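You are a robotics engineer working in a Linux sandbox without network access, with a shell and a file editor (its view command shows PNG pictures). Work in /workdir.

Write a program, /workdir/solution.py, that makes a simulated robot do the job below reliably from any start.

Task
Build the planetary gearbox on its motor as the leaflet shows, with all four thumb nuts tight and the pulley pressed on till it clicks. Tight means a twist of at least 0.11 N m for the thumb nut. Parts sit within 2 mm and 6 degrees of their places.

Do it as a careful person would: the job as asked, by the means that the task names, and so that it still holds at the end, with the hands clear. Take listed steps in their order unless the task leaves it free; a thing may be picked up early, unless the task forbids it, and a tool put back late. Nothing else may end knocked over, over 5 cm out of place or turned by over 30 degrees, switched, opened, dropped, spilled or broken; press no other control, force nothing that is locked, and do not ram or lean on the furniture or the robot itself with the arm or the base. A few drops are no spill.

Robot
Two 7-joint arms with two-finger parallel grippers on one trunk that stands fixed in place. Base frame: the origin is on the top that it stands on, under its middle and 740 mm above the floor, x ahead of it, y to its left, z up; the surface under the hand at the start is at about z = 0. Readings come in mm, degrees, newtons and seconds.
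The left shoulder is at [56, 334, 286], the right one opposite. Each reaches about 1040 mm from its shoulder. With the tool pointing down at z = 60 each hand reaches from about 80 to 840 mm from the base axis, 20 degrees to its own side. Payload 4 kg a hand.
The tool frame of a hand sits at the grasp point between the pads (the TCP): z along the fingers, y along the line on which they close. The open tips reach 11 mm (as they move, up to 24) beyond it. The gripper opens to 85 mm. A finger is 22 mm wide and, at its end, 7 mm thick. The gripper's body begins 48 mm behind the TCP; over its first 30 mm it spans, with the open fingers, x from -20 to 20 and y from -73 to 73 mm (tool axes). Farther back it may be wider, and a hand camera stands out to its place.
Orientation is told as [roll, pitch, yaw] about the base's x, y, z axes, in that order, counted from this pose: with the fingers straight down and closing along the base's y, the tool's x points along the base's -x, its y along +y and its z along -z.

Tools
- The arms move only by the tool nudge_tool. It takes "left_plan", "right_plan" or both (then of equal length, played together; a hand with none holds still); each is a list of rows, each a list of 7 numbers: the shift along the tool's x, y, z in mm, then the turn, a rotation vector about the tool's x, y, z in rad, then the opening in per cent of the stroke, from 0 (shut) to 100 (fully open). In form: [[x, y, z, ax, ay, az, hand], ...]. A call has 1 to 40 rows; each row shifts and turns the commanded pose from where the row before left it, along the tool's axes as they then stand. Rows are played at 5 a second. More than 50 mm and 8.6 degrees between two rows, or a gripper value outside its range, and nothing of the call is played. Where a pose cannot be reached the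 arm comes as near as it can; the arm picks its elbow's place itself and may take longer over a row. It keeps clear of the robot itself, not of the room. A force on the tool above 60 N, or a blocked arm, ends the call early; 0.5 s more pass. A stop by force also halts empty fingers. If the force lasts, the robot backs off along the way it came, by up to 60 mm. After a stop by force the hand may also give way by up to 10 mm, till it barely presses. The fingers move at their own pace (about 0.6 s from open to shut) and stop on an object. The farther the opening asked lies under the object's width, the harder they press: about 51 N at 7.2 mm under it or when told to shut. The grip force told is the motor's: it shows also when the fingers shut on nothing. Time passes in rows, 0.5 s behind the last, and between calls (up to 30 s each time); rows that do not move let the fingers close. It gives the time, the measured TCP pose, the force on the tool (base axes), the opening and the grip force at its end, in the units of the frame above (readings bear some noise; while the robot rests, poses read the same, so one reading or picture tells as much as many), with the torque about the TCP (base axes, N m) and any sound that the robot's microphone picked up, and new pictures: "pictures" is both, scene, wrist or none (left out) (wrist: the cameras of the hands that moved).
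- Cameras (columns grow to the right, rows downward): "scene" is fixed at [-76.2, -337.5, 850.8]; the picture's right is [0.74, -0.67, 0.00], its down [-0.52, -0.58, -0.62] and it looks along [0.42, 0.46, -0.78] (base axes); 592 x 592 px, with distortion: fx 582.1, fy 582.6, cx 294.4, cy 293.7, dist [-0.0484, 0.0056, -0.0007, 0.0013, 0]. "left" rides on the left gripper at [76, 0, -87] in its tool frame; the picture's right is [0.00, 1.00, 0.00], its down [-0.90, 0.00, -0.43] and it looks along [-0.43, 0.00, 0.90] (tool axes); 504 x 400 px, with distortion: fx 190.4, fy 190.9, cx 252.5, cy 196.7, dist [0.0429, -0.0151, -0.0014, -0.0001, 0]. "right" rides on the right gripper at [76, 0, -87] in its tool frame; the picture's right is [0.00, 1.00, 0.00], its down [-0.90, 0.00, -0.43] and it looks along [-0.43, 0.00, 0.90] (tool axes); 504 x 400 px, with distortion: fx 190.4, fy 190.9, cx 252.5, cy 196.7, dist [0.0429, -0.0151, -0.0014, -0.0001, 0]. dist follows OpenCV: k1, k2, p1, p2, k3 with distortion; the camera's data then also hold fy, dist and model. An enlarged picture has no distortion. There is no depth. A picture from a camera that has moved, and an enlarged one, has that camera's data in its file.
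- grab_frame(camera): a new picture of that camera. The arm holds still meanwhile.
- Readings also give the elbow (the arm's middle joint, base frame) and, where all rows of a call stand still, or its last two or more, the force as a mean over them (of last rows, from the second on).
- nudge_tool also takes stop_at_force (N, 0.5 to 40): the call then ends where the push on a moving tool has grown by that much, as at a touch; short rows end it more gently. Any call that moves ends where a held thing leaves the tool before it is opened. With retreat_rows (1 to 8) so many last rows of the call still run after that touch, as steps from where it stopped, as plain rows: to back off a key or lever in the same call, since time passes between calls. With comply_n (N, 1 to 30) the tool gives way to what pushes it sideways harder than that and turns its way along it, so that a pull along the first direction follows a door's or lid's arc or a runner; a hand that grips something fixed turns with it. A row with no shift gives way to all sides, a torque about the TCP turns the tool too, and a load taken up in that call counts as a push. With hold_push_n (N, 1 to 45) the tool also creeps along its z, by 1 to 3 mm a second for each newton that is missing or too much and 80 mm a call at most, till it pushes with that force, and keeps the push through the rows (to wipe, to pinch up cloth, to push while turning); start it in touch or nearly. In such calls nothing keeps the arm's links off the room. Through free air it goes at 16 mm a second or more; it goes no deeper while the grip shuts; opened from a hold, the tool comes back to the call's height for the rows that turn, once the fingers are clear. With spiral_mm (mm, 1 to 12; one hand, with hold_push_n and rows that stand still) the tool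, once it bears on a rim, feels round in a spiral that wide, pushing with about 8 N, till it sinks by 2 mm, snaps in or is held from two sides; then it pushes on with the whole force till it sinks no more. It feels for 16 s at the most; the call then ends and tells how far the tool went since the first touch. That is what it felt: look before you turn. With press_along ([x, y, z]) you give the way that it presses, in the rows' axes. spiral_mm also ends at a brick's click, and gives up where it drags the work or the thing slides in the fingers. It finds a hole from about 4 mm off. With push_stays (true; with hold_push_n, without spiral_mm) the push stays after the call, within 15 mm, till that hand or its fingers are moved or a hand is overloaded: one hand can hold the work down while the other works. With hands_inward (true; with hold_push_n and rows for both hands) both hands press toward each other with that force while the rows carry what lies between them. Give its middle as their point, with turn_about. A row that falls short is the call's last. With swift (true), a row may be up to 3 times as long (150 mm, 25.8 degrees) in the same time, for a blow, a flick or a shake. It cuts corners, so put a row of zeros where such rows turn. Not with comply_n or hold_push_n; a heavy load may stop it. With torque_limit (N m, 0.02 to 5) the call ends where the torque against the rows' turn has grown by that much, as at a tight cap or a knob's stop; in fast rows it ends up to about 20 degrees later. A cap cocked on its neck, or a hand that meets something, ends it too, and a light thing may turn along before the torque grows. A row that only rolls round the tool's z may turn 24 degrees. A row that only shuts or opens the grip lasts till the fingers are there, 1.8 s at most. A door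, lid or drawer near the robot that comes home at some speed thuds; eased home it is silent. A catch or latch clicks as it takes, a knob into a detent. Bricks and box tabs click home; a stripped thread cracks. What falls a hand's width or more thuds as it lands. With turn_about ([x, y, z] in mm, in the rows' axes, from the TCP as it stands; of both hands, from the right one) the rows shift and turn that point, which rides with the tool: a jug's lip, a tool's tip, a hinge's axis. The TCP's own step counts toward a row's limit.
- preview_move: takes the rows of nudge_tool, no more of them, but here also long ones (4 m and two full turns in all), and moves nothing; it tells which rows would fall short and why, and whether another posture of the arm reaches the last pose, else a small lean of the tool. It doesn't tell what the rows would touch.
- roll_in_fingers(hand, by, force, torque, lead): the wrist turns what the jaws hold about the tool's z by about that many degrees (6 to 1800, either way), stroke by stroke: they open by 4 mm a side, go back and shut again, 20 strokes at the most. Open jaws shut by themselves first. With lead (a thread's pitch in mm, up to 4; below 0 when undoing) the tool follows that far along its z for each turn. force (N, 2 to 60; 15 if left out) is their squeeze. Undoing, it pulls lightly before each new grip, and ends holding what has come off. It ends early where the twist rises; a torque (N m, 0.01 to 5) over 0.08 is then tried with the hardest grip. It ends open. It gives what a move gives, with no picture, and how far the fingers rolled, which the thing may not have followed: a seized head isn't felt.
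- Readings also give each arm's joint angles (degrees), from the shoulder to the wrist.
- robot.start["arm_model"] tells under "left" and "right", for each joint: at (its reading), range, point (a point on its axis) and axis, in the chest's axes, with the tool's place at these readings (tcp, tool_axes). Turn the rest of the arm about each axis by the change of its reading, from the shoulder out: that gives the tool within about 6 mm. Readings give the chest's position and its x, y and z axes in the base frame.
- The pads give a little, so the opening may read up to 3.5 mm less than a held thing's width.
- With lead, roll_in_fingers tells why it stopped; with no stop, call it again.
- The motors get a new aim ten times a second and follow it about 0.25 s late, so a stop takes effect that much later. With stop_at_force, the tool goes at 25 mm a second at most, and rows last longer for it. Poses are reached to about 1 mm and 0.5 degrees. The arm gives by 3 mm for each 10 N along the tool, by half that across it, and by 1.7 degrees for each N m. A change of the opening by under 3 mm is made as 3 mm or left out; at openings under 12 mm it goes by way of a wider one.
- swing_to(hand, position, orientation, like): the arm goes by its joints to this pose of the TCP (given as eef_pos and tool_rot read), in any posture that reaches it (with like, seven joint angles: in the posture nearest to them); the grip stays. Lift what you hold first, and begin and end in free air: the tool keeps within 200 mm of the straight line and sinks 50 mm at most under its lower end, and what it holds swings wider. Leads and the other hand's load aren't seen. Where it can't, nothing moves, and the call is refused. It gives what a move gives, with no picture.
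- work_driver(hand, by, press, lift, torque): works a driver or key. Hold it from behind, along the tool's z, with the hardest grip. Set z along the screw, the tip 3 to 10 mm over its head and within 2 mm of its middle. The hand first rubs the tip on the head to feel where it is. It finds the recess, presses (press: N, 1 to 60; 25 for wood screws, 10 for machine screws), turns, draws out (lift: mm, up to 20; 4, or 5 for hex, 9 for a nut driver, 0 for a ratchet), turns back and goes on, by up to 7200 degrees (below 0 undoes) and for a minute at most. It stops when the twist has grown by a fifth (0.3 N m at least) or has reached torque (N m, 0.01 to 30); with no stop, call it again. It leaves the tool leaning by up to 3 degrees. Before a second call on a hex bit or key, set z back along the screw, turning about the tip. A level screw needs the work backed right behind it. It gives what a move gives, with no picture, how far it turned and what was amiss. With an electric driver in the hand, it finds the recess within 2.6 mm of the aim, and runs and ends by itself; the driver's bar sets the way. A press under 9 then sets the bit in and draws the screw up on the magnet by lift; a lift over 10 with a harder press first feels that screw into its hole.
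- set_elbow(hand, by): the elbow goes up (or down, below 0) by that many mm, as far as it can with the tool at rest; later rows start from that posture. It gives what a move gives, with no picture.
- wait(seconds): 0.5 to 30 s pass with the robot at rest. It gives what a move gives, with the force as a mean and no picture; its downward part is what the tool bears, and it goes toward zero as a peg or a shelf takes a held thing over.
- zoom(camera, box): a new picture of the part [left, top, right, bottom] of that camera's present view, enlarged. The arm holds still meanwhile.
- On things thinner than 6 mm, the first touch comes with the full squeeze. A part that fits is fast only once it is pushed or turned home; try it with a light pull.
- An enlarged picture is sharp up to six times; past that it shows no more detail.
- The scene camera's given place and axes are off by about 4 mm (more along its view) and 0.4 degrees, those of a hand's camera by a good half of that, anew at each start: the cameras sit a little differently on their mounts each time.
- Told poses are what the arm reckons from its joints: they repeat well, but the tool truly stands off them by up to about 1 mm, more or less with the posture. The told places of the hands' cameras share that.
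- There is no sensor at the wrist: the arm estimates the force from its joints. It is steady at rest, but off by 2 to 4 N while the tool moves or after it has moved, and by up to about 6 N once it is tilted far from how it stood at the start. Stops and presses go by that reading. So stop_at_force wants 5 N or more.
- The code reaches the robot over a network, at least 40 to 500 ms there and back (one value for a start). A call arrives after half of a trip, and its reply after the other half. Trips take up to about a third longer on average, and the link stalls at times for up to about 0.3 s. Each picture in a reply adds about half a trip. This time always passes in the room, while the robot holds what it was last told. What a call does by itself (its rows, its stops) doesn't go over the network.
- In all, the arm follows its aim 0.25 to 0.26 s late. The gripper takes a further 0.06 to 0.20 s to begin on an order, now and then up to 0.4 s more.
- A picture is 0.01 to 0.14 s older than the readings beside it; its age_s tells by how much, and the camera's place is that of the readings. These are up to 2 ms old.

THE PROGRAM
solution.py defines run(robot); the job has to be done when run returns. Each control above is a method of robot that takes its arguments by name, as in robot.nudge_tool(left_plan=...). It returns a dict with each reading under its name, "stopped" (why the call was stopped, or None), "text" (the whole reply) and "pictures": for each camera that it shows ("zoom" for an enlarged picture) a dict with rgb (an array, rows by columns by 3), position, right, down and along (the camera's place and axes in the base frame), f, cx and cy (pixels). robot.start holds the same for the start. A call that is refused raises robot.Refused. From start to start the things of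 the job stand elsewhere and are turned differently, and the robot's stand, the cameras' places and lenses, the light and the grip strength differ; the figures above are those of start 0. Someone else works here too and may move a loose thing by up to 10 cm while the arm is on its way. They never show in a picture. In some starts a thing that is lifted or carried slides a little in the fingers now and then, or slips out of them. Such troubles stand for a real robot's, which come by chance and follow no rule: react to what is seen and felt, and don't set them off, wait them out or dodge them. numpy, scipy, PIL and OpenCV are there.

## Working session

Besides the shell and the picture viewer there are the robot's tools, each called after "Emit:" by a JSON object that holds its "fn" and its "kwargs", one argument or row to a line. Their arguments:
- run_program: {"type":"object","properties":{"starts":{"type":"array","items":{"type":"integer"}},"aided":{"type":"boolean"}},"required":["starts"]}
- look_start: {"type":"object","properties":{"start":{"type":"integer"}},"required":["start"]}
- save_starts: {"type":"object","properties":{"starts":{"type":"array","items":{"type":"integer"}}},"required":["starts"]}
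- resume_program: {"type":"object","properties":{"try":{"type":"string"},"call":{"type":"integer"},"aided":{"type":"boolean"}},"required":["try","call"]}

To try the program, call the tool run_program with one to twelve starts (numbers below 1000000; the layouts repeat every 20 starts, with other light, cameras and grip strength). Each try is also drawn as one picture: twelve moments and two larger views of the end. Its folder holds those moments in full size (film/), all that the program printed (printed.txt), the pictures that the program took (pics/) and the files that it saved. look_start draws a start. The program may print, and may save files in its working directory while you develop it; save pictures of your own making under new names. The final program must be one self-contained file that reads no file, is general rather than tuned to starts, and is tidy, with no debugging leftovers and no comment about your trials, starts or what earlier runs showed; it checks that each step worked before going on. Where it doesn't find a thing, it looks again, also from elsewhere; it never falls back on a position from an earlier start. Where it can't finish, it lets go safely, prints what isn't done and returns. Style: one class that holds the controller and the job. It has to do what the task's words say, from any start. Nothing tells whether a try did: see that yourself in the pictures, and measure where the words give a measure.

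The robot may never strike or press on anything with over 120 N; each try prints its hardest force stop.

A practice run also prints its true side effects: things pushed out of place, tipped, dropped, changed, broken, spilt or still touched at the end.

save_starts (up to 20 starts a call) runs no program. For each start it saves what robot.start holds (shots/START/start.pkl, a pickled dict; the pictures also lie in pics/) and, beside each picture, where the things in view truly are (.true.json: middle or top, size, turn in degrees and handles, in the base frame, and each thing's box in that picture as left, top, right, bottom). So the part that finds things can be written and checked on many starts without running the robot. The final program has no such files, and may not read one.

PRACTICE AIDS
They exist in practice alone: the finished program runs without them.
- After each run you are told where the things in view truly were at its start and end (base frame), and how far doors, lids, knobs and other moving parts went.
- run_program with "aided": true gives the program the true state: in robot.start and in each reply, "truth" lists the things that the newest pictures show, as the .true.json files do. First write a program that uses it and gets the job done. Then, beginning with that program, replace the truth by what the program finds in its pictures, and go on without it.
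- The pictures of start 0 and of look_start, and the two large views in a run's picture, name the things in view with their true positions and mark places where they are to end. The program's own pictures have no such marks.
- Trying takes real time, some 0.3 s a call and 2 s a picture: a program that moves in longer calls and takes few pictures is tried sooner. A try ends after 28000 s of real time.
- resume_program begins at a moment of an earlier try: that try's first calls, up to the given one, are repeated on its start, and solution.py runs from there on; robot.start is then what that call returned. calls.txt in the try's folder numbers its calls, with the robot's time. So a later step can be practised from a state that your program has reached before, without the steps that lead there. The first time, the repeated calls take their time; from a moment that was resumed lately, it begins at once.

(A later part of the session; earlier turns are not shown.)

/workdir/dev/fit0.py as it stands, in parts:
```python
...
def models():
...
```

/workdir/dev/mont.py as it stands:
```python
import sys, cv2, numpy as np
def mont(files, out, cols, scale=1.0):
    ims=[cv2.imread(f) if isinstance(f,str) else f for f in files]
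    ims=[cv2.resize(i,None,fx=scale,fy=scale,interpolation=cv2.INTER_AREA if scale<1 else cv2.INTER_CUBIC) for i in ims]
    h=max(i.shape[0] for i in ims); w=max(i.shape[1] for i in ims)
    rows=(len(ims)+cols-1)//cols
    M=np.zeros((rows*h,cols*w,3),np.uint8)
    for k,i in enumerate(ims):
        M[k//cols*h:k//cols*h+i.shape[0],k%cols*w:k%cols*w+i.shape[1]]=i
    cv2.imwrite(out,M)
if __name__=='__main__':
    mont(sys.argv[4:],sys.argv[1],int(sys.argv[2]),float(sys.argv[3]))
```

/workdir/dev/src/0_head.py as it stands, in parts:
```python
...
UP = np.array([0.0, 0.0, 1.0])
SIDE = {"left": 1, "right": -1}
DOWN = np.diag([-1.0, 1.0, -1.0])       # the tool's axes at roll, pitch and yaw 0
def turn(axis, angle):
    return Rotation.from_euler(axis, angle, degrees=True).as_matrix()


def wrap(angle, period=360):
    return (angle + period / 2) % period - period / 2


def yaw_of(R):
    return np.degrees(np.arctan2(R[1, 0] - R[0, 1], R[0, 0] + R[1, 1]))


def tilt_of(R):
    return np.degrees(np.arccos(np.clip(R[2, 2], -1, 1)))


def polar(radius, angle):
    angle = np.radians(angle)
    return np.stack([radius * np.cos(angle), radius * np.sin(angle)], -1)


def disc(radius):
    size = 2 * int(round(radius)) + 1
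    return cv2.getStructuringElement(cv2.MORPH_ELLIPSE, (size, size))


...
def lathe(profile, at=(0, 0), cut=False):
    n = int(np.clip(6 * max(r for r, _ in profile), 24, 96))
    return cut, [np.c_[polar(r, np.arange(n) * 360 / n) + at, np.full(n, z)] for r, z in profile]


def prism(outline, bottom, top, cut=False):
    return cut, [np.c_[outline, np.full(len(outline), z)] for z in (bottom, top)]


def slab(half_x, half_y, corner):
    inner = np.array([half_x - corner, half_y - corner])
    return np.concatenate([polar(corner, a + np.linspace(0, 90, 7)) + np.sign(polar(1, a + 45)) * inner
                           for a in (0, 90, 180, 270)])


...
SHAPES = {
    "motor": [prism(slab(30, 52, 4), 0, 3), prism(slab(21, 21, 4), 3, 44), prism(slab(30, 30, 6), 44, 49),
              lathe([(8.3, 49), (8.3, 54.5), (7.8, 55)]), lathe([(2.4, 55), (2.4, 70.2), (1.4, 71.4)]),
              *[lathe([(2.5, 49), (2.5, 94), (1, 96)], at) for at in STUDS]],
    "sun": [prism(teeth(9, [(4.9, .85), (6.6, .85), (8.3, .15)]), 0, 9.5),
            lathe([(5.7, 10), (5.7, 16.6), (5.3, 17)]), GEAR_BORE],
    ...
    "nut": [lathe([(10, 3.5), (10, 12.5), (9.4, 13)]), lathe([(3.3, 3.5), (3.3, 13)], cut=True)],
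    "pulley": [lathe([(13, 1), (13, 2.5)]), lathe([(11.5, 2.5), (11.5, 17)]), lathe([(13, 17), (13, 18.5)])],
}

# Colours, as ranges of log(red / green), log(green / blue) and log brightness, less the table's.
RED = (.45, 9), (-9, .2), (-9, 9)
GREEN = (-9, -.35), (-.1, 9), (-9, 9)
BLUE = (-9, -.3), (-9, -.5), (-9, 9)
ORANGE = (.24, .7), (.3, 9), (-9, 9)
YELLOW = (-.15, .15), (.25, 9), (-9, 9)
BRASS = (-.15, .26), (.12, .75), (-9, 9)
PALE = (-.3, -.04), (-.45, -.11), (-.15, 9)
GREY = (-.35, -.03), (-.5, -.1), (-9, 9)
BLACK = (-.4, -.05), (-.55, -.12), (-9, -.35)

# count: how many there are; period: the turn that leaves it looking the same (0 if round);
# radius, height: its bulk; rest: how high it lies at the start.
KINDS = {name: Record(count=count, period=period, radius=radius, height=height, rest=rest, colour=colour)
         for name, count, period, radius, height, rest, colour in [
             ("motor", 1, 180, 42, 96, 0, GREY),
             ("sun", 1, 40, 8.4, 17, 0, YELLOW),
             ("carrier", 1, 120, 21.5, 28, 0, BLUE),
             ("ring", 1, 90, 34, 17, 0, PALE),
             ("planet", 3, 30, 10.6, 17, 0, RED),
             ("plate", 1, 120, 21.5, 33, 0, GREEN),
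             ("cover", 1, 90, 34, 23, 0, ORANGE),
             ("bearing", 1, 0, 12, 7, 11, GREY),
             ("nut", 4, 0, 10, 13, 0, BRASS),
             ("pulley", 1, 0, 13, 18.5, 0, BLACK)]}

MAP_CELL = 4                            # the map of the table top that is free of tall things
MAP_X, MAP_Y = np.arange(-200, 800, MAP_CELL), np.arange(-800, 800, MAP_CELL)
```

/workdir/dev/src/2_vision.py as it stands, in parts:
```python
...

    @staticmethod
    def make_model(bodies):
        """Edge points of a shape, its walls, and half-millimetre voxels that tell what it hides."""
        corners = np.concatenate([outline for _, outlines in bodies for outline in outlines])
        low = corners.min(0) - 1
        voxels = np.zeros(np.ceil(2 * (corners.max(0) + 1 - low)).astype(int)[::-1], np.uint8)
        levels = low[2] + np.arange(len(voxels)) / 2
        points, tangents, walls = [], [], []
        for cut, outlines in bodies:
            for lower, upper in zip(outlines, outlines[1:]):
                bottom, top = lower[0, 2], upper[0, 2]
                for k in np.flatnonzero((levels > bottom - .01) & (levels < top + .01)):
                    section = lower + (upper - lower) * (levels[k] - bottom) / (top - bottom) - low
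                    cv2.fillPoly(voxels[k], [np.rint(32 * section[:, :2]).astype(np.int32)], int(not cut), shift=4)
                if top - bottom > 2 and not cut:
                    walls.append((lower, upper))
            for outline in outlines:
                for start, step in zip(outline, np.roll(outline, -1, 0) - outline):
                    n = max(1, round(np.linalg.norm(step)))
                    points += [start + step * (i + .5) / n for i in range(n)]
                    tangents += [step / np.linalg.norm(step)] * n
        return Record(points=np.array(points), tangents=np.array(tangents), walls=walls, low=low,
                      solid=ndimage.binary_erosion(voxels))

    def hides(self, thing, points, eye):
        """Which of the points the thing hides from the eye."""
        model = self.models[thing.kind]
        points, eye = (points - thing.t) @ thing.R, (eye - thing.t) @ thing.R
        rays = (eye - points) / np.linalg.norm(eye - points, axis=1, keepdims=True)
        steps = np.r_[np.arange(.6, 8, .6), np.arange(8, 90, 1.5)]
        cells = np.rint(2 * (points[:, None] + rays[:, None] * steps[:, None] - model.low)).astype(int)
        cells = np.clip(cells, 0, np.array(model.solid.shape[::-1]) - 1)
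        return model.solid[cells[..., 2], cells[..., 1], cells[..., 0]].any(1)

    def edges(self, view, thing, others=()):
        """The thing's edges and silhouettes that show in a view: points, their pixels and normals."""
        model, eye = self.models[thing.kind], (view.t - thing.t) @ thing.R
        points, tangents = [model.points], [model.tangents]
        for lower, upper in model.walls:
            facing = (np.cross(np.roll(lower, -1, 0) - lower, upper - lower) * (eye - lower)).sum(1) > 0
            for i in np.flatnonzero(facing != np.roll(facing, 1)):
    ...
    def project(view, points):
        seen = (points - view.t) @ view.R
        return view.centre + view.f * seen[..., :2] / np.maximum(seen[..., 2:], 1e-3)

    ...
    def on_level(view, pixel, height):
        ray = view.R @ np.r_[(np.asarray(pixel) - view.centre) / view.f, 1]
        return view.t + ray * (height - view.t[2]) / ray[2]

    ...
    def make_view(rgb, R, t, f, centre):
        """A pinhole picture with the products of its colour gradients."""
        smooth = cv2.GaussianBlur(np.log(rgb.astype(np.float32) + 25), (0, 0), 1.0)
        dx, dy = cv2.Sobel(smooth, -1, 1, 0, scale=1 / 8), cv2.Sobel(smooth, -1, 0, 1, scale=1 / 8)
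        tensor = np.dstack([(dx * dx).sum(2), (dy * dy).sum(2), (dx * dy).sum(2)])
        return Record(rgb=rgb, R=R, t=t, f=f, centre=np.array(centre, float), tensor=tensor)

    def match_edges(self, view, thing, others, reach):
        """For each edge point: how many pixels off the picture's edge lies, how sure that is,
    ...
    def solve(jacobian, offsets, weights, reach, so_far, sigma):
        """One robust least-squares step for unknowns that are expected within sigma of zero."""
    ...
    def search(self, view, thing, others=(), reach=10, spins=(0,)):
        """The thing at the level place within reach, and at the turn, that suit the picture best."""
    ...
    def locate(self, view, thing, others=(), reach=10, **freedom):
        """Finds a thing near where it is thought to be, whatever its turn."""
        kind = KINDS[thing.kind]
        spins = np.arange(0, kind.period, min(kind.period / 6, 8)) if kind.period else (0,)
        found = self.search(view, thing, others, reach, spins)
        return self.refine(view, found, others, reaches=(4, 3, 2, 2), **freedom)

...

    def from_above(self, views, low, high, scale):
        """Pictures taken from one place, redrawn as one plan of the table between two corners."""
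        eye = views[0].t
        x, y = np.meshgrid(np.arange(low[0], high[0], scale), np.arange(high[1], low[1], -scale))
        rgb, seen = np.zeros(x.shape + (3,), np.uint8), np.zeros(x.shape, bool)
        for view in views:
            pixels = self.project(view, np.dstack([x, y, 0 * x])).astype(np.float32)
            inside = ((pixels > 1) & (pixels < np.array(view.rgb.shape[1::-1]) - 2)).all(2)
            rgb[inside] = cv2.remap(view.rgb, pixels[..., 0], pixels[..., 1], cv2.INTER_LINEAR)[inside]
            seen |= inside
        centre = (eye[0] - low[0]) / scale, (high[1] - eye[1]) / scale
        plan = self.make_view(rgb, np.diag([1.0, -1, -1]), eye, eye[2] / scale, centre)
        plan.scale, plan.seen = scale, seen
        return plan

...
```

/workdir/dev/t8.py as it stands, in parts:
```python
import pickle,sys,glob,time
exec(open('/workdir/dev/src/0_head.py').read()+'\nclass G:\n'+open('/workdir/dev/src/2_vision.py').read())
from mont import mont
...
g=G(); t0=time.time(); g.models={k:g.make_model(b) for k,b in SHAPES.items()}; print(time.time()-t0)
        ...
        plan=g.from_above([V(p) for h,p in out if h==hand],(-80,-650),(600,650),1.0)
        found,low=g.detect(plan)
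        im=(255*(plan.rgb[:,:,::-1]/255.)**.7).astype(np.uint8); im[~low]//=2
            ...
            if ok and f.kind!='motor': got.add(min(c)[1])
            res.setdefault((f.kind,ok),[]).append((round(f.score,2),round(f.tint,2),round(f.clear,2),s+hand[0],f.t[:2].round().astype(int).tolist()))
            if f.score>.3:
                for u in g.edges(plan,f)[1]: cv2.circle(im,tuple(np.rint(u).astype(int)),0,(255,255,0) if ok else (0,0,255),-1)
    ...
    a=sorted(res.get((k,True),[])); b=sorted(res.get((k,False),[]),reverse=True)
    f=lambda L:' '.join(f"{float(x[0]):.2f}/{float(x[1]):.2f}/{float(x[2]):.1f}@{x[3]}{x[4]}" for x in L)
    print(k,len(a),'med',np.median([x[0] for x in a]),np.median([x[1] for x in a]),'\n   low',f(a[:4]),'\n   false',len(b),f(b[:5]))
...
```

View /workdir/dev/m.png

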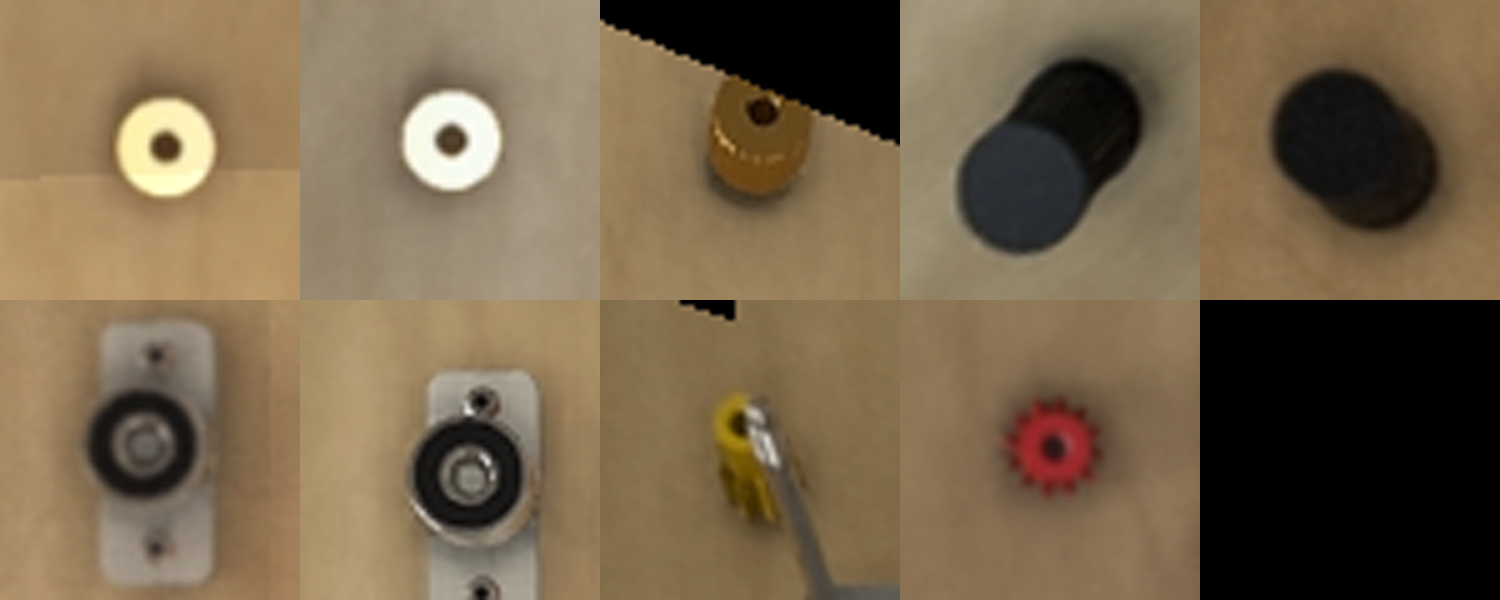

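```bash
cd /workdir/dev/src; python - <<'E'
import re
s=open('0_head.py').read()
a=s.index('# Colours, as'); b=s.index('MAP_CELL =')
s=s[:a]+'''# Colours, as ranges of log(red / green), log(green / blue) and log brightness, less the table's.
RED = (.45, 9), (-9, .2), (-9, 9)
GREEN = (-9, -.35), (-.1, 9), (-9, 9)
BLUE = (-9, -.3), (-9, -.5), (-9, 9)
ORANGE = (.24, .7), (.3, 9), (-9, 9)
YELLOW = (-.15, .15), (.25, 9), (-9, 9)
BRASS = (-.15, .3), (.12, .75), (-9, 9)
GLARE = (-.35, .15), (-.45, .75), (.25, 9)
PALE = (-.3, -.04), (-.45, -.11), (-.15, 9)
GREY = (-.4, -.03), (-.55, -.1), (-9, 9)
SLATE = (-.4, -.05), (-.55, -.12), (-9, -.3)
BLACK = (-.4, .15), (-.55, .1), (-9, -.9)

# count: how many there are; period: the turn that leaves it looking the same (0 if round);
# radius, height: its bulk; rest: how high it lies at the start.
KINDS = {name: Record(count=count, period=period, radius=radius, height=height, rest=rest, colours=colours)
         for name, count, period, radius, height, rest, *colours in [
             ("motor", 1, 180, 42, 96, 0, GREY, BLACK),
             ("cover", 1, 90, 34, 23, 0, ORANGE),
             ("ring", 1, 90, 34, 17, 0, PALE),
             ("carrier", 1, 120, 21.5, 28, 0, BLUE),
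             ("plate", 1, 120, 21.5, 33, 0, GREEN),
             ("planet", 3, 30, 10.6, 17, 0, RED),
             ("nut", 4, 0, 10, 13, 0, BRASS, GLARE),
             ("sun", 1, 40, 8.4, 17, 0, YELLOW),
             ("pulley", 1, 0, 13, 18.5, 0, SLATE, BLACK),
             ("bearing", 1, 0, 12, 7, 11, GREY, BLACK)]}

'''+s[b:]
open('0_head.py','w').write(s)
s=open('2_vision.py').read()
a=s.index('    def from_above')
s=s[:a]+'''    @staticmethod
    def tones(rgb):
        red, green, blue = np.moveaxis(np.log(rgb.astype(np.float32) + 8), -1, 0)
        return np.stack([red - green, green - blue, (red + green + blue) / 3], -1)

    def table_tone(self, rgb):
        """The commonest warm tone of a picture, which is the wood's."""
        tones = self.tones(cv2.blur(rgb, (5, 5))[::4, ::4]).reshape(-1, 3)
        tones = tones[tones[:, 2] > 3.6]
        counts, reds, yellows = np.histogram2d(tones[:, 0], tones[:, 1], 50, [(-.1, .4), (-.1, .65)])
        warmth = np.clip((reds[:-1, None] + yellows[:-1]) / .3, .05, 1) ** 2
        i, j = np.unravel_index((ndimage.gaussian_filter(counts, 1.5) * warmth).argmax(), counts.shape)
        near = (abs(tones[:, :2] - [reds[i], yellows[j]]) < .06).all(1)
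        return np.median(tones[near], 0) if near.any() else np.zeros(3)

    def from_above(self, views, low, high, scale):
        """Pictures taken from one place, redrawn as one plan of the table between two corners."""
        eye = views[0].t
        x, y = np.meshgrid(np.arange(low[0], high[0], scale), np.arange(high[1], low[1], -scale))
        rgb, tones, seen = np.zeros(x.shape + (3,), np.uint8), np.zeros(x.shape + (3,), np.float32), x != x
        for view in views:
            pixels = self.project(view, np.dstack([x, y, 0 * x])).astype(np.float32)
            inside = ((pixels > 1) & (pixels < np.array(view.rgb.shape[1::-1]) - 2)).all(2)
            rgb[inside] = cv2.remap(view.rgb, pixels[..., 0], pixels[..., 1], cv2.INTER_LINEAR)[inside]
            tones[inside] = self.tones(rgb[inside]) - self.table_tone(view.rgb)
            seen |= inside
        centre = (eye[0] - low[0]) / scale, (high[1] - eye[1]) / scale
        plan = self.make_view(rgb, np.diag([1.0, -1, -1]), eye, eye[2] / scale, centre)
        tones = cv2.GaussianBlur(tones, (0, 0), 1)

        table = seen & (abs(tones) < [.09, .14, .9]).all(2)
        sums = cv2.resize(np.dstack([tones * table[..., None], table]), None, fx=scale / 8, fy=scale / 8,
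                          interpolation=cv2.INTER_AREA)
        sums = cv2.resize(cv2.GaussianBlur(sums, (0, 0), 3), x.shape[::-1])
        plan.tones = tones - sums[..., :3] / (sums[..., 3:] + .01)

        table = seen & (abs(plan.tones) < [.07, .1, .7]).all(2)
        pieces, _ = ndimage.label(cv2.morphologyEx(table.astype(np.uint8), cv2.MORPH_OPEN, disc(3 / scale)))
        table = (pieces > 0) & (np.bincount(pieces.ravel()) * scale ** 2 > 1500)[pieces]
        deep = ndimage.distance_transform_edt(~table) * scale > 48
        plan.open = seen & (ndimage.distance_transform_edt(~deep) * scale > 48 if deep.any() else True)
        plan.scale = scale
        return plan

    def silhouette(self, view, thing):
        pixels = np.rint(self.edges(view, thing)[1]).astype(np.int32)
        mask = np.zeros(view.rgb.shape[:2], np.uint8)
        return cv2.fillConvexPoly(mask, cv2.convexHull(pixels), 1) > 0 if len(pixels) > 2 else mask > 0

    @staticmethod
    def tinted(tones, name):
        boxes = np.array(KINDS[name].colours)
        return np.any([((tones > box[:, 0]) & (tones < box[:, 1])).all(-1) for box in boxes], 0)

    def candidates(self, plan, name, free):
        """Fits of one kind of part to the patches of its colour, with a merit from shape and colour."""
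        kind, found = KINDS[name], []
        tinted = free & self.tinted(plan.tones, name)
        size = kind.radius / plan.scale
        share = cv2.GaussianBlur(tinted.astype(np.float32), (0, 0), .6 * size)
        peaks, count = ndimage.label((share == ndimage.maximum_filter(share, int(size))) & (share > .14))
        for row, column in ndimage.center_of_mass(peaks > 0, peaks, range(1, count + 1)):
            place = self.on_level(plan, (column, row), kind.rest + min(kind.height, 60) / 2)
            guess = Record(kind=name, R=np.eye(3), t=np.r_[place[:2], kind.rest])
            thing = self.locate(plan, guess, reach=.6 * kind.radius + 3)
            thing.body = self.silhouette(plan, thing)
            if thing.body.any():
                inner, outer = (cv2.dilate(thing.body.astype(np.uint8), disc(r / plan.scale)) > 0 for r in (2, 5))
                spill = tinted[outer & ~inner].sum() / max(1, (outer & ~inner).sum())
                thing.merit = thing.score * min(1, 2.5 * tinted[thing.body].mean()) * (1 - spill)
                if kind.radius < 20:
                    thing.merit *= tinted[thing.body].mean() ** .5
                found.append(thing)
        return found

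    def detect(self, plan, known=()):
        """The parts that stand upright in a plan of the table, large ones first."""
        free, found = plan.open.copy(), []
        for thing in known:
            free &= ~self.silhouette(plan, thing)
        groups = [(["cover", "carrier", "plate", "planet"], .22), (["motor", "ring"], .3),
                  (["nut", "sun", "pulley", "bearing"], .18)]
        for names, least in groups:
            names = [name for name in names if all(name != thing.kind or name != "motor" for thing in known)]
            for thing in sorted((c for name in names for c in self.candidates(plan, name, free)), key=lambda c: -c.merit):
                if thing.merit > least and free[thing.body].mean() > .5:
                    free &= ~cv2.dilate(thing.body.astype(np.uint8), disc(2 / plan.scale)).astype(bool)
                    found.append(thing)
                del thing.body
        return found
'''
open('2_vision.py','w').write(s)
s=open('../t8.py').read()
s=s.replace("found,low=g.detect(plan)","found=g.detect(plan); low=plan.open").replace("(round(f.score,2),round(f.tint,2),round(f.clear,2)","(round(f.merit,2),round(f.score,2),0").replace("if f.score>.3:","if 1:").replace("/{float(x[2]):.1f}","")
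open('../t8.py','w').write(s)
E
cd ..; python t8.py 14 17 16 0 2 4 5 6 8 9 11 18
```

```text
0.08618330955505371
14 3.4 missed []
17 3.8 missed []
16 4.4 missed []
0 3.7 missed []
2 3.6 missed []
4 3.8 missed [('output bearing', [260.0, -65.0, 15.0])]
5 4.7 missed []
6 3.3 missed [('output bearing', [310.0, -315.0, 15.0])]
8 3.9 missed [('output bearing', [310.0, -15.0, 15.0])]
9 3.8 missed [('output bearing', [260.0, -15.0, 15.0])]
11 3.7 missed [('output bearing', [260.0, -65.0, 15.0])]
18 4.3 missed []
motor 23 med 0.72 0.72 
   low 0.59/0.59@8r[322, 111] 0.66/0.66@18r[269, -38] 0.67/0.67@8l[322, 113] 0.69/0.69@0l[320, 61] 
   false 0 
cover 20 med 0.805 0.805 
   low 0.61/0.61@5l[336, -197] 0.64/0.64@18l[343, -192] 0.72/0.72@11r[334, -62] 0.74/0.74@16r[346, 12] 
   false 0 
ring 14 med 0.635 0.645 
   low 0.52/0.57@6l[261, -107] 0.56/0.56@9l[282, 287] 0.56/0.59@16l[220, 408] 0.57/0.58@17l[362, 7] 
   false 0 
carrier 18 med 0.765 0.765 
   low 0.62/0.62@0l[220, 265] 0.65/0.65@18r[235, 57] 0.68/0.68@11r[177, 24] 0.70/0.70@9l[323, 464] 
   false 1 0.22/0.30@0r[365, -515]
plate 20 med 0.785 0.785 
   low 0.62/0.62@6r[210, 166] 0.73/0.73@9r[389, 2] 0.75/0.75@14r[361, 53] 0.77/0.77@14l[359, 52] 
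   false 0 
planet 57 med 0.47 0.58 
   low 0.23/0.29@9l[357, 223] 0.32/0.40@9l[401, 203] 0.36/0.45@0l[158, 222] 0.36/0.45@0l[300, 357] 
   false 0 
nut 85 med 0.79 0.84 
   low 0.48/0.61@4r[409, 143] 0.63/0.68@17l[72, -180] 0.63/0.68@9r[208, 99] 0.66/0.71@5r[260, 17] 
   false 16 0.28/0.40@9r[469, -85] 0.27/0.47@6r[283, -128] 0.27/0.43@14r[462, -295] 0.25/0.40@8r[342, -635] 0.25/0.36@9r[248, -594]
sun 13 med 0.48 0.56 
   low 0.40/0.47@0l[309, 228] 0.45/0.49@9l[376, 325] 0.45/0.52@17l[411, 285] 0.46/0.53@16r[123, -135] 
   false 3 0.20/0.40@0r[247, -459] 0.19/0.42@4r[194, -460] 0.18/0.39@11r[190, -458]
pulley 22 med 0.725 0.79 
   low 0.50/0.57@16l[18, -164] 0.63/0.71@14l[27, -190] 0.64/0.72@17l[255, -178] 0.64/0.72@18r[134, -36] 
   false 42 0.45/0.61@4r[256, -59] 0.42/0.58@9l[263, -17] 0.41/0.59@11r[251, -58] 0.40/0.60@0r[311, -57] 0.38/0.58@4l[261, -66]
bearing 7 med 0.49 0.69 
   low 0.34/0.64@0l[311, -63] 0.43/0.66@17l[259, -112] 0.49/0.63@5l[312, -115] 0.49/0.69@18l[261, -165] 
   false 16 0.39/0.53@17l[263, -84] 0.39/0.52@2l[312, -89] 0.38/0.51@0l[311, -38] 0.38/0.50@5l[313, -86] 0.36/0.48@18l[264, -136]
```

```bash
cd /workdir/dev/src; python - <<'E'
s=open('0_head.py').read()
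a=s.index('# count: how many'); b=s.index('MAP_CELL =')
s=s[:a]+'''# count: how many there are; period: the turn that leaves it looking the same (0 if round);
# radius, height: its bulk; rest: how high it lies at the start; face: radius and height of a
# circle that bears its colour; eye: how much brighter its middle is than that circle.
ANY = -9, 9
KINDS = {name: Record(count=count, period=period, radius=radius, height=height, rest=rest, face=face, eye=eye,
                      colours=colours)
         for name, count, period, radius, height, rest, face, eye, *colours in [
             ("motor", 1, 180, 42, 96, 0, (20, 49), ANY, GREY, BLACK),
             ("sun", 1, 40, 8.4, 17, 0, (4.5, 17), ANY, YELLOW),
             ("carrier", 1, 120, 21.5, 28, 0, (19.5, 5.5), ANY, BLUE),
             ("ring", 1, 90, 34, 17, 0, (28.5, 17), ANY, PALE),
             ("planet", 3, 30, 10.6, 17, 0, (5, 17), ANY, RED),
             ("plate", 1, 120, 21.5, 33, 0, (10, 5.5), ANY, GREEN),
             ("cover", 1, 90, 34, 23, 0, (22, 23), ANY, ORANGE),
             ("bearing", 1, 0, 12, 7, 11, (8.2, 7), (.3, 9), SLATE, BLACK),
             ("nut", 4, 0, 10, 13, 0, (6.5, 13), ANY, BRASS, GLARE),
             ("pulley", 1, 0, 13, 18.5, 0, (8.2, 18.5), (-.3, .3), SLATE, BLACK)]}

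'''+s[b:]
open('0_head.py','w').write(s)
s=open('2_vision.py').read()
a=s.index('    def candidates'); b=s.index('    def detect')
s=s[:a]+'''    def sample(self, view, picture, thing, radius, height):
        """A picture's values on a circle round the thing's axis."""
        circle = np.c_[polar(radius, np.arange(0, 360, 15)), np.full(24, height)]
        pixels = self.project(view, circle @ thing.R.T + thing.t).astype(np.float32)
        return cv2.remap(picture, pixels[None, :, 0], pixels[None, :, 1], cv2.INTER_NEAREST)[0]

    def candidates(self, plan, name, free):
        """Fits of one kind of part to the patches of its colour, with a merit from shape and colour."""
        kind, found = KINDS[name], []
        tinted = (free & self.tinted(plan.tones, name)).astype(np.float32)
        size = kind.radius / plan.scale
        share = cv2.GaussianBlur(tinted, (0, 0), .6 * size)
        peaks, count = ndimage.label((share == ndimage.maximum_filter(share, int(size))) & (share > .14))
        for row, column in ndimage.center_of_mass(peaks > 0, peaks, range(1, count + 1)):
            place = self.on_level(plan, (column, row), kind.rest + min(kind.height, 60) / 2)
            guess = Record(kind=name, R=np.eye(3), t=np.r_[place[:2], kind.rest])
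            thing = self.locate(plan, guess, reach=.6 * kind.radius + 3)
            thing.body = self.silhouette(plan, thing)
            eye = np.subtract(*(np.median(self.sample(plan, plan.tones, thing, r, kind.face[1])[:, 2])
                                for r in (3, kind.face[0])))
            if thing.body.any() and kind.eye[0] < eye < kind.eye[1]:
                inner, outer = (cv2.dilate(thing.body.astype(np.uint8), disc(r / plan.scale)) > 0 for r in (2, 5))
                spill = tinted[outer & ~inner].sum() / max(1, (outer & ~inner).sum())
                thing.merit = thing.score * self.sample(plan, tinted, thing, *kind.face).mean() * (1 - spill)
                found.append(thing)
        return found

'''+s[b:]
open('2_vision.py','w').write(s)
E
cd ..; python t8.py 14 17 16 0 2 4 5 6 8 9 11 18 | grep -v 'missed \[\]'
```

```text
0.09360909461975098
motor 23 med 0.7 0.72 
   low 0.59/0.59@8r[322, 111] 0.66/0.66@18r[269, -38] 0.66/0.72@16r[232, 59] 0.67/0.67@8l[322, 113] 
   false 0 
sun 13 med 0.56 0.56 
   low 0.47/0.47@0l[309, 228] 0.49/0.49@9l[376, 325] 0.52/0.52@17l[411, 285] 0.53/0.53@16r[123, -135] 
   false 7 0.22/0.42@4r[194, -460] 0.22/0.40@0r[247, -459] 0.20/0.39@11r[190, -458] 0.19/0.38@14r[195, -557] 0.19/0.36@2r[246, -506]
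carrier 18 med 0.715 0.765 
   low 0.54/0.62@0l[220, 265] 0.60/0.65@18r[235, 57] 0.60/0.68@11r[177, 24] 0.64/0.70@9l[323, 464] 
   false 0 
ring 14 med 0.645 0.645 
   low 0.56/0.56@9l[282, 287] 0.57/0.57@6l[261, -107] 0.58/0.58@17l[362, 7] 0.59/0.59@16l[220, 408] 
   false 0 
planet 57 med 0.58 0.58 
   low 0.29/0.29@9l[357, 223] 0.40/0.40@9l[401, 203] 0.45/0.45@0l[158, 222] 0.45/0.45@0l[300, 357] 
   false 0 
plate 20 med 0.775 0.785 
   low 0.54/0.62@6r[210, 166] 0.67/0.77@14l[359, 52] 0.67/0.77@6l[209, 169] 0.69/0.79@5r[400, -45] 
   false 0 
cover 20 med 0.805 0.805 
   low 0.28/0.61@5l[336, -197] 0.32/0.64@18l[343, -192] 0.72/0.72@11r[334, -62] 0.74/0.74@16r[346, 12] 
   false 0 
bearing 22 med 0.44 0.51 
   low 0.32/0.33@18r[259, -164] 0.34/0.36@17r[258, -112] 0.36/0.37@11r[256, -65] 0.37/0.37@2r[313, -115] 
   false 0 
nut 85 med 0.84 0.84 
   low 0.55/0.61@4r[409, 143] 0.68/0.68@17l[72, -180] 0.68/0.68@9r[208, 99] 0.70/0.70@8r[153, 82] 
   false 14 0.33/0.36@9r[248, -594] 0.30/0.37@9r[288, -594] 0.27/0.40@9r[469, -85] 0.27/0.35@8r[342, -598] 0.26/0.53@6r[286, -83]
pulley 22 med 0.79 0.79 
   low 0.57/0.57@16l[18, -164] 0.71/0.71@14l[27, -190] 0.72/0.72@17l[255, -178] 0.72/0.72@18r[134, -36] 
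   false 20 0.56/0.58@9l[263, -17] 0.39/0.42@14l[0, 445] 0.38/0.44@5r[18, -414] 0.36/0.47@0r[235, -551] 0.35/0.42@18r[0, -444]
```

```bash
cd /workdir/dev/src; python - <<'E'
s=open('0_head.py').read()
s=s.replace('''    "pulley": [lathe([(13, 1), (13, 2.5)]), lathe([(11.5, 2.5), (11.5, 17)]), lathe([(13, 17), (13, 18.5)])],
''','''    "pulley": [lathe([(13, 1), (13, 2.5)]), lathe([(11.5, 2.5), (11.5, 17)]), lathe([(13, 17), (13, 18.5)])],
    "stand": [lathe([(26, 0), (26, 4)]), lathe([(8, 4), (8, 18)])],
    "finger": [prism(slab(11, 3.25, .5) + [0, 3.25], 0, 38), prism(slab(7.5, 6.6, .5) + [0, 6.6], 6, 44),
               prism(slab(19, 15, .5) + [0, 16], 44, 80)],
''')
a=s.index('# count: how many'); b=s.index('MAP_CELL =')
s=s[:a]+'''ANY = -9, 9


def table(fields, rows):
    return {name: Record(**dict(zip(fields.split(), values))) for name, *values in rows}


# count: how many there are; period: the turn that leaves it looking the same (0 if round);
# radius, height: its bulk; rest: how high it lies at the start; face: radius and height of a circle
# that bears its colour; eye: how much brighter its middle is than that; least: merit of a true find.
KINDS = table("count period radius height rest face eye least colours", [
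    ("motor", 1, 180, 42, 96, 0, (20, 49), ANY, .35, [GREY, BLACK]),
    ("sun", 1, 40, 8.4, 17, 0, (4.5, 17), ANY, .28, [YELLOW]),
    ("carrier", 1, 120, 21.5, 28, 0, (19.5, 5.5), ANY, .3, [BLUE]),
    ("ring", 1, 90, 34, 17, 0, (28.5, 17), ANY, .3, [PALE]),
    ("planet", 3, 30, 10.6, 17, 0, (5, 17), ANY, .2, [RED]),
    ("plate", 1, 120, 21.5, 33, 0, (10, 5.5), ANY, .3, [GREEN]),
    ("cover", 1, 90, 34, 23, 0, (22, 23), ANY, .25, [ORANGE]),
    ("bearing", 1, 0, 12, 7, 11, (8.2, 7), (.3, 9), .22, [SLATE, BLACK]),
    ("nut", 4, 0, 10, 13, 0, (6.5, 13), ANY, .42, [BRASS, GLARE]),
    ("pulley", 1, 0, 13, 18.5, 0, (8.2, 18.5), (-.3, .3), .48, [SLATE, BLACK])])

# width: what the jaws hold, with the finger tips low above the part's underside; bulk: its widest;
# every: the steps in which the jaws can be turned round it; entry, seat: how high its underside is
# when it first meets the gearbox, and when it is home.
GRIPS = table("width low bulk every entry seat", [
    ("sun", 11.4, 11, 16.4, 5, 71.4, 55),
    ("carrier", 43, 1, 43, 5, 72, 49),
    ("ring", 60, 4, 60, 90, 96, 49),
    ("planet", 13, 12, 21, 2.5, 77, 54.5),
    ("plate", 8, 14, 43, 5, 77, 71.5),
    ("cover", 60, 7, 60, 90, 104.5, 66),
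    ("bearing", 24, 3, 24, 5, 104.5, 82),
    ("nut", 20, 4, 20, 5, 96, 89),
    ("pulley", 26, 1.5, 26, 5, 104.5, 90)])

CRUISE = 190                            # the tool's height on its way between two places
'''+s[b:]
open('0_head.py','w').write(s)
s=open('2_vision.py').read()
s=s.replace("points, tangents, walls = [], [], []\n","points, tangents, walls, blocks = [], [], [], []\n")
s=s.replace('''            for outline in outlines:
                for start''','''            if not cut:
                flat = np.concatenate(outlines)[:, :2]
                middle = (flat.min(0) + flat.max(0)) / 2
                reach = np.linalg.norm(flat - middle, axis=1).max()
                blocks.append([*middle, *np.ptp(flat, axis=0) / 2, reach, outlines[-1][0, 2]])
            for outline in outlines:
                for start''')
s=s.replace("walls=walls, low=low,\n                      solid","walls=walls, blocks=blocks,\n                      low=low, solid")
s=s.replace('''"""Edge points of a shape, its walls, and half-millimetre voxels that tell what it hides."""''','''"""A shape's edge points and walls, blocks that bound it, and voxels that tell what it hides."""''')
a=s.index('    def detect')
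s=s[:a]+'''    def detect(self, plan, known):
        """The parts that stand upright in a plan of the table, large ones first."""
        free, found = plan.open.copy(), []
        for thing in known:
            free &= ~self.silhouette(plan, thing)
        for names in (["cover", "carrier", "plate", "planet"], ["ring"] if self.motor else ["motor", "ring"],
                      ["nut", "sun", "pulley", "bearing"]):
            fits = [thing for name in names for thing in self.candidates(plan, name, free)]
            for thing in sorted(fits, key=lambda fit: -fit.merit):
                body = self.silhouette(plan, thing)
                if thing.merit > KINDS[thing.kind].least and free[body].mean() > .5:
                    free &= cv2.dilate(body.astype(np.uint8), disc(2 / plan.scale)) == 0
                    found.append(thing)
        return found
'''
s=s.replace("thing.body = self.silhouette(plan, thing)","body = self.silhouette(plan, thing).astype(np.uint8)").replace("if thing.body.any() and","if body.any() and").replace("cv2.dilate(thing.body.astype(np.uint8), disc(r","cv2.dilate(body, disc(r")
open('2_vision.py','w').write(s)
E
cat > 1_motion.py <<'E'


class Gearbox:
    """Controller and job: finds the parts, then takes and seats them one by one."""

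    def __init__(self, robot):
        self.robot, self.reply = robot, robot.start
        self.models = {name: self.make_model(bodies) for name, bodies in SHAPES.items()}
        self.aim = {hand: self.tool(hand) for hand in SIDE}
        self.opening = {hand: min(85, self.reply[hand + "_width"]) for hand in SIDE}
        self.camera = {}
        for hand in SIDE:
            picture = self.reply["pictures"][hand]
            self.camera[hand] = Record(**vars(self.within(self.tool(hand), self.camera_pose(picture))),
                                       f=picture["f"], centre=np.array([picture["cx"], picture["cy"]]),
                                       size=np.array(picture["rgb"].shape[1::-1]), error=np.zeros(6))
        self.motor = None               # as the survey saw it
        self.motor_for = {}             # as each hand reckons it
        self.loose, self.fixed = [], []
        self.built = []                 # in the motor's frame
        self.held = None                # in the frame of the working hand
        self.working = None
        self.open_map = np.zeros((len(MAP_X), len(MAP_Y)), bool)
        self.room = None

    def note(self, *words):
        print(*words)

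    # ------------------------------------------------------------------ poses and moves

    @staticmethod
    def onto(frame, thing):
        """A thing's pose, given in a frame, in that frame's parent."""
        return Record(**{**vars(thing), "R": frame.R @ thing.R, "t": frame.t + frame.R @ thing.t})

    @staticmethod
    def within(frame, thing):
        return Record(**{**vars(thing), "R": frame.R.T @ thing.R, "t": (thing.t - frame.t) @ frame.R})

    @staticmethod
    def raised(pose, by):
        return Record(**{**vars(pose), "t": pose.t + by * UP})

    @staticmethod
    def pointing(heading, tilt=0):
        """The tool's axes, fingers down, with its camera toward a heading and tilted up."""
        return turn("z", heading) @ np.diag([1.0, -1, -1]) @ turn("y", tilt)

    @staticmethod
    def tip(width):
        """How far the finger tips reach beyond the TCP at an opening."""
        return np.sqrt(57.15 ** 2 - (width / 2 - 5.7) ** 2) - 32.9

    def tool(self, hand):
        return Record(R=turn("xyz", self.reply[hand + "_tool_rot"]) @ DOWN, t=np.array(self.reply[hand + "_eef_pos"]))

    def fingers(self, hand):
        width = self.reply[hand + "_width"]
        return [self.onto(self.tool(hand), Record(kind="finger", R=np.diag([-side, side, -1.0]),
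                                                  t=np.array([0, side * width / 2, self.tip(width)])))
                for side in (1, -1)]

    @staticmethod
    def joints(hand, pose):
        """Joint angles for a pose with the elbow straight above the arm's line, or None."""
        side, upper, fore = SIDE[hand], 420.8, 314.4
        wrist = pose.t - 309.5 * pose.R[:, 2] - [60, 330 * side, 286]
        span = np.linalg.norm(wrist)
        bend = (span ** 2 - upper ** 2 - fore ** 2) / (2 * upper * fore)
        if abs(bend) > 1:
            return None
        elbow, swing = np.arccos(bend), np.degrees(np.arctan2(wrist[1], wrist[0]))
        shoulder = np.degrees(np.arccos(wrist[2] / span) - np.arctan2(fore * np.sin(elbow), upper + fore * bend))
        forearm = turn("z", swing) @ turn("y", shoulder + np.degrees(elbow))
        rest = forearm.T @ pose.R @ turn("z", 180)
        a, b, c = np.degrees([np.arctan2(rest[1, 2], rest[0, 2]), np.arccos(np.clip(rest[2, 2], -1, 1)),
                              np.arctan2(rest[2, 1], -rest[2, 0])])
        return np.array([-side * swing, shoulder, 0, np.degrees(elbow), side * a, b, side * c])

    def rows(self, hand, pose, step):
        """Rows that lead straight from the commanded pose to another."""
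        start = self.aim[hand]
        twist = Rotation.from_matrix(start.R.T @ pose.R).as_rotvec()
        n = int(max(1, np.ceil(np.linalg.norm(pose.t - start.t) / step), np.ceil(np.linalg.norm(twist) / .1)))
        return [[*map(float, (pose.t - start.t) / n @ start.R @ Rotation.from_rotvec(twist * i / n).as_matrix()),
                 *map(float, twist / n), self.opening[hand] / .85] for i in range(n)]

    def play(self, hand, rows, pose, **options):
        """Plays rows that should end at a pose, and tells whether they did."""
        for i in range(0, len(rows), 40):
            self.reply = self.robot.nudge_tool(**{hand + "_plan": rows[i:i + 40]}, **options)
            if self.reply["stopped"]:
                break
        reached = not self.reply["stopped"] and np.linalg.norm(self.tool(hand).t - pose.t) < 15
        self.aim[hand] = pose if reached and "hold_push_n" not in options else self.tool(hand)
        return reached

    def move(self, hand, pose, step=25, **options):
        return self.play(hand, self.rows(hand, pose, step), pose, **options)

    def stay(self, hand, rows=1, **options):
        return self.play(hand, [[0, 0, 0, 0, 0, 0, self.opening[hand] / .85]] * rows, self.aim[hand], **options)

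    def grip(self, hand, opening):
        self.opening[hand] = float(np.clip(opening, 0, 85))
        self.stay(hand, 2)
        return self.reply[hand + "_width"]

    def rise(self, hand, height=CRUISE, **options):
        """Straight up to a height, unless the tool is there already."""
        lack = height - self.aim[hand].t[2]
        return lack < 1 or self.move(hand, self.raised(self.aim[hand], lack), **options)

    def swing(self, hand, pose):
        """Goes by the joints to a pose in free air."""
        joints = self.joints(hand, pose)
        if joints is None:
            return False
        try:
            self.reply = self.robot.swing_to(
                hand=hand, position=pose.t.tolist(), like=np.clip(joints, -175, 175).tolist(),
                orientation=Rotation.from_matrix(pose.R @ DOWN).as_euler("xyz", degrees=True).tolist())
        except self.robot.Refused:
            return False
        self.aim[hand] = self.tool(hand) if self.reply["stopped"] else pose
        return not self.reply["stopped"]

    def park(self, hand):
        self.rise(hand)
        self.swing(hand, Record(R=self.pointing(0), t=np.array([170.0, 320 * SIDE[hand], 450])))
        if self.working == hand:
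            self.working = None

    def travel(self, hand, pose, height=CRUISE):
        """Brings the tool above a pose, with the other arm out of the way."""
        if self.working not in (hand, None):
            self.park(self.working)
        self.working = hand
        above = self.raised(pose, max(0, height - pose.t[2]))
        now = self.aim[hand]
        if np.linalg.norm((now.t - above.t)[:2]) < 15 and tilt_of(now.R.T @ pose.R) < 5 \
                and abs(yaw_of(now.R.T @ pose.R)) < 10:
            return self.move(hand, above)
        self.rise(hand)
        return self.swing(hand, above)

    # ------------------------------------------------------------------ room for the hand

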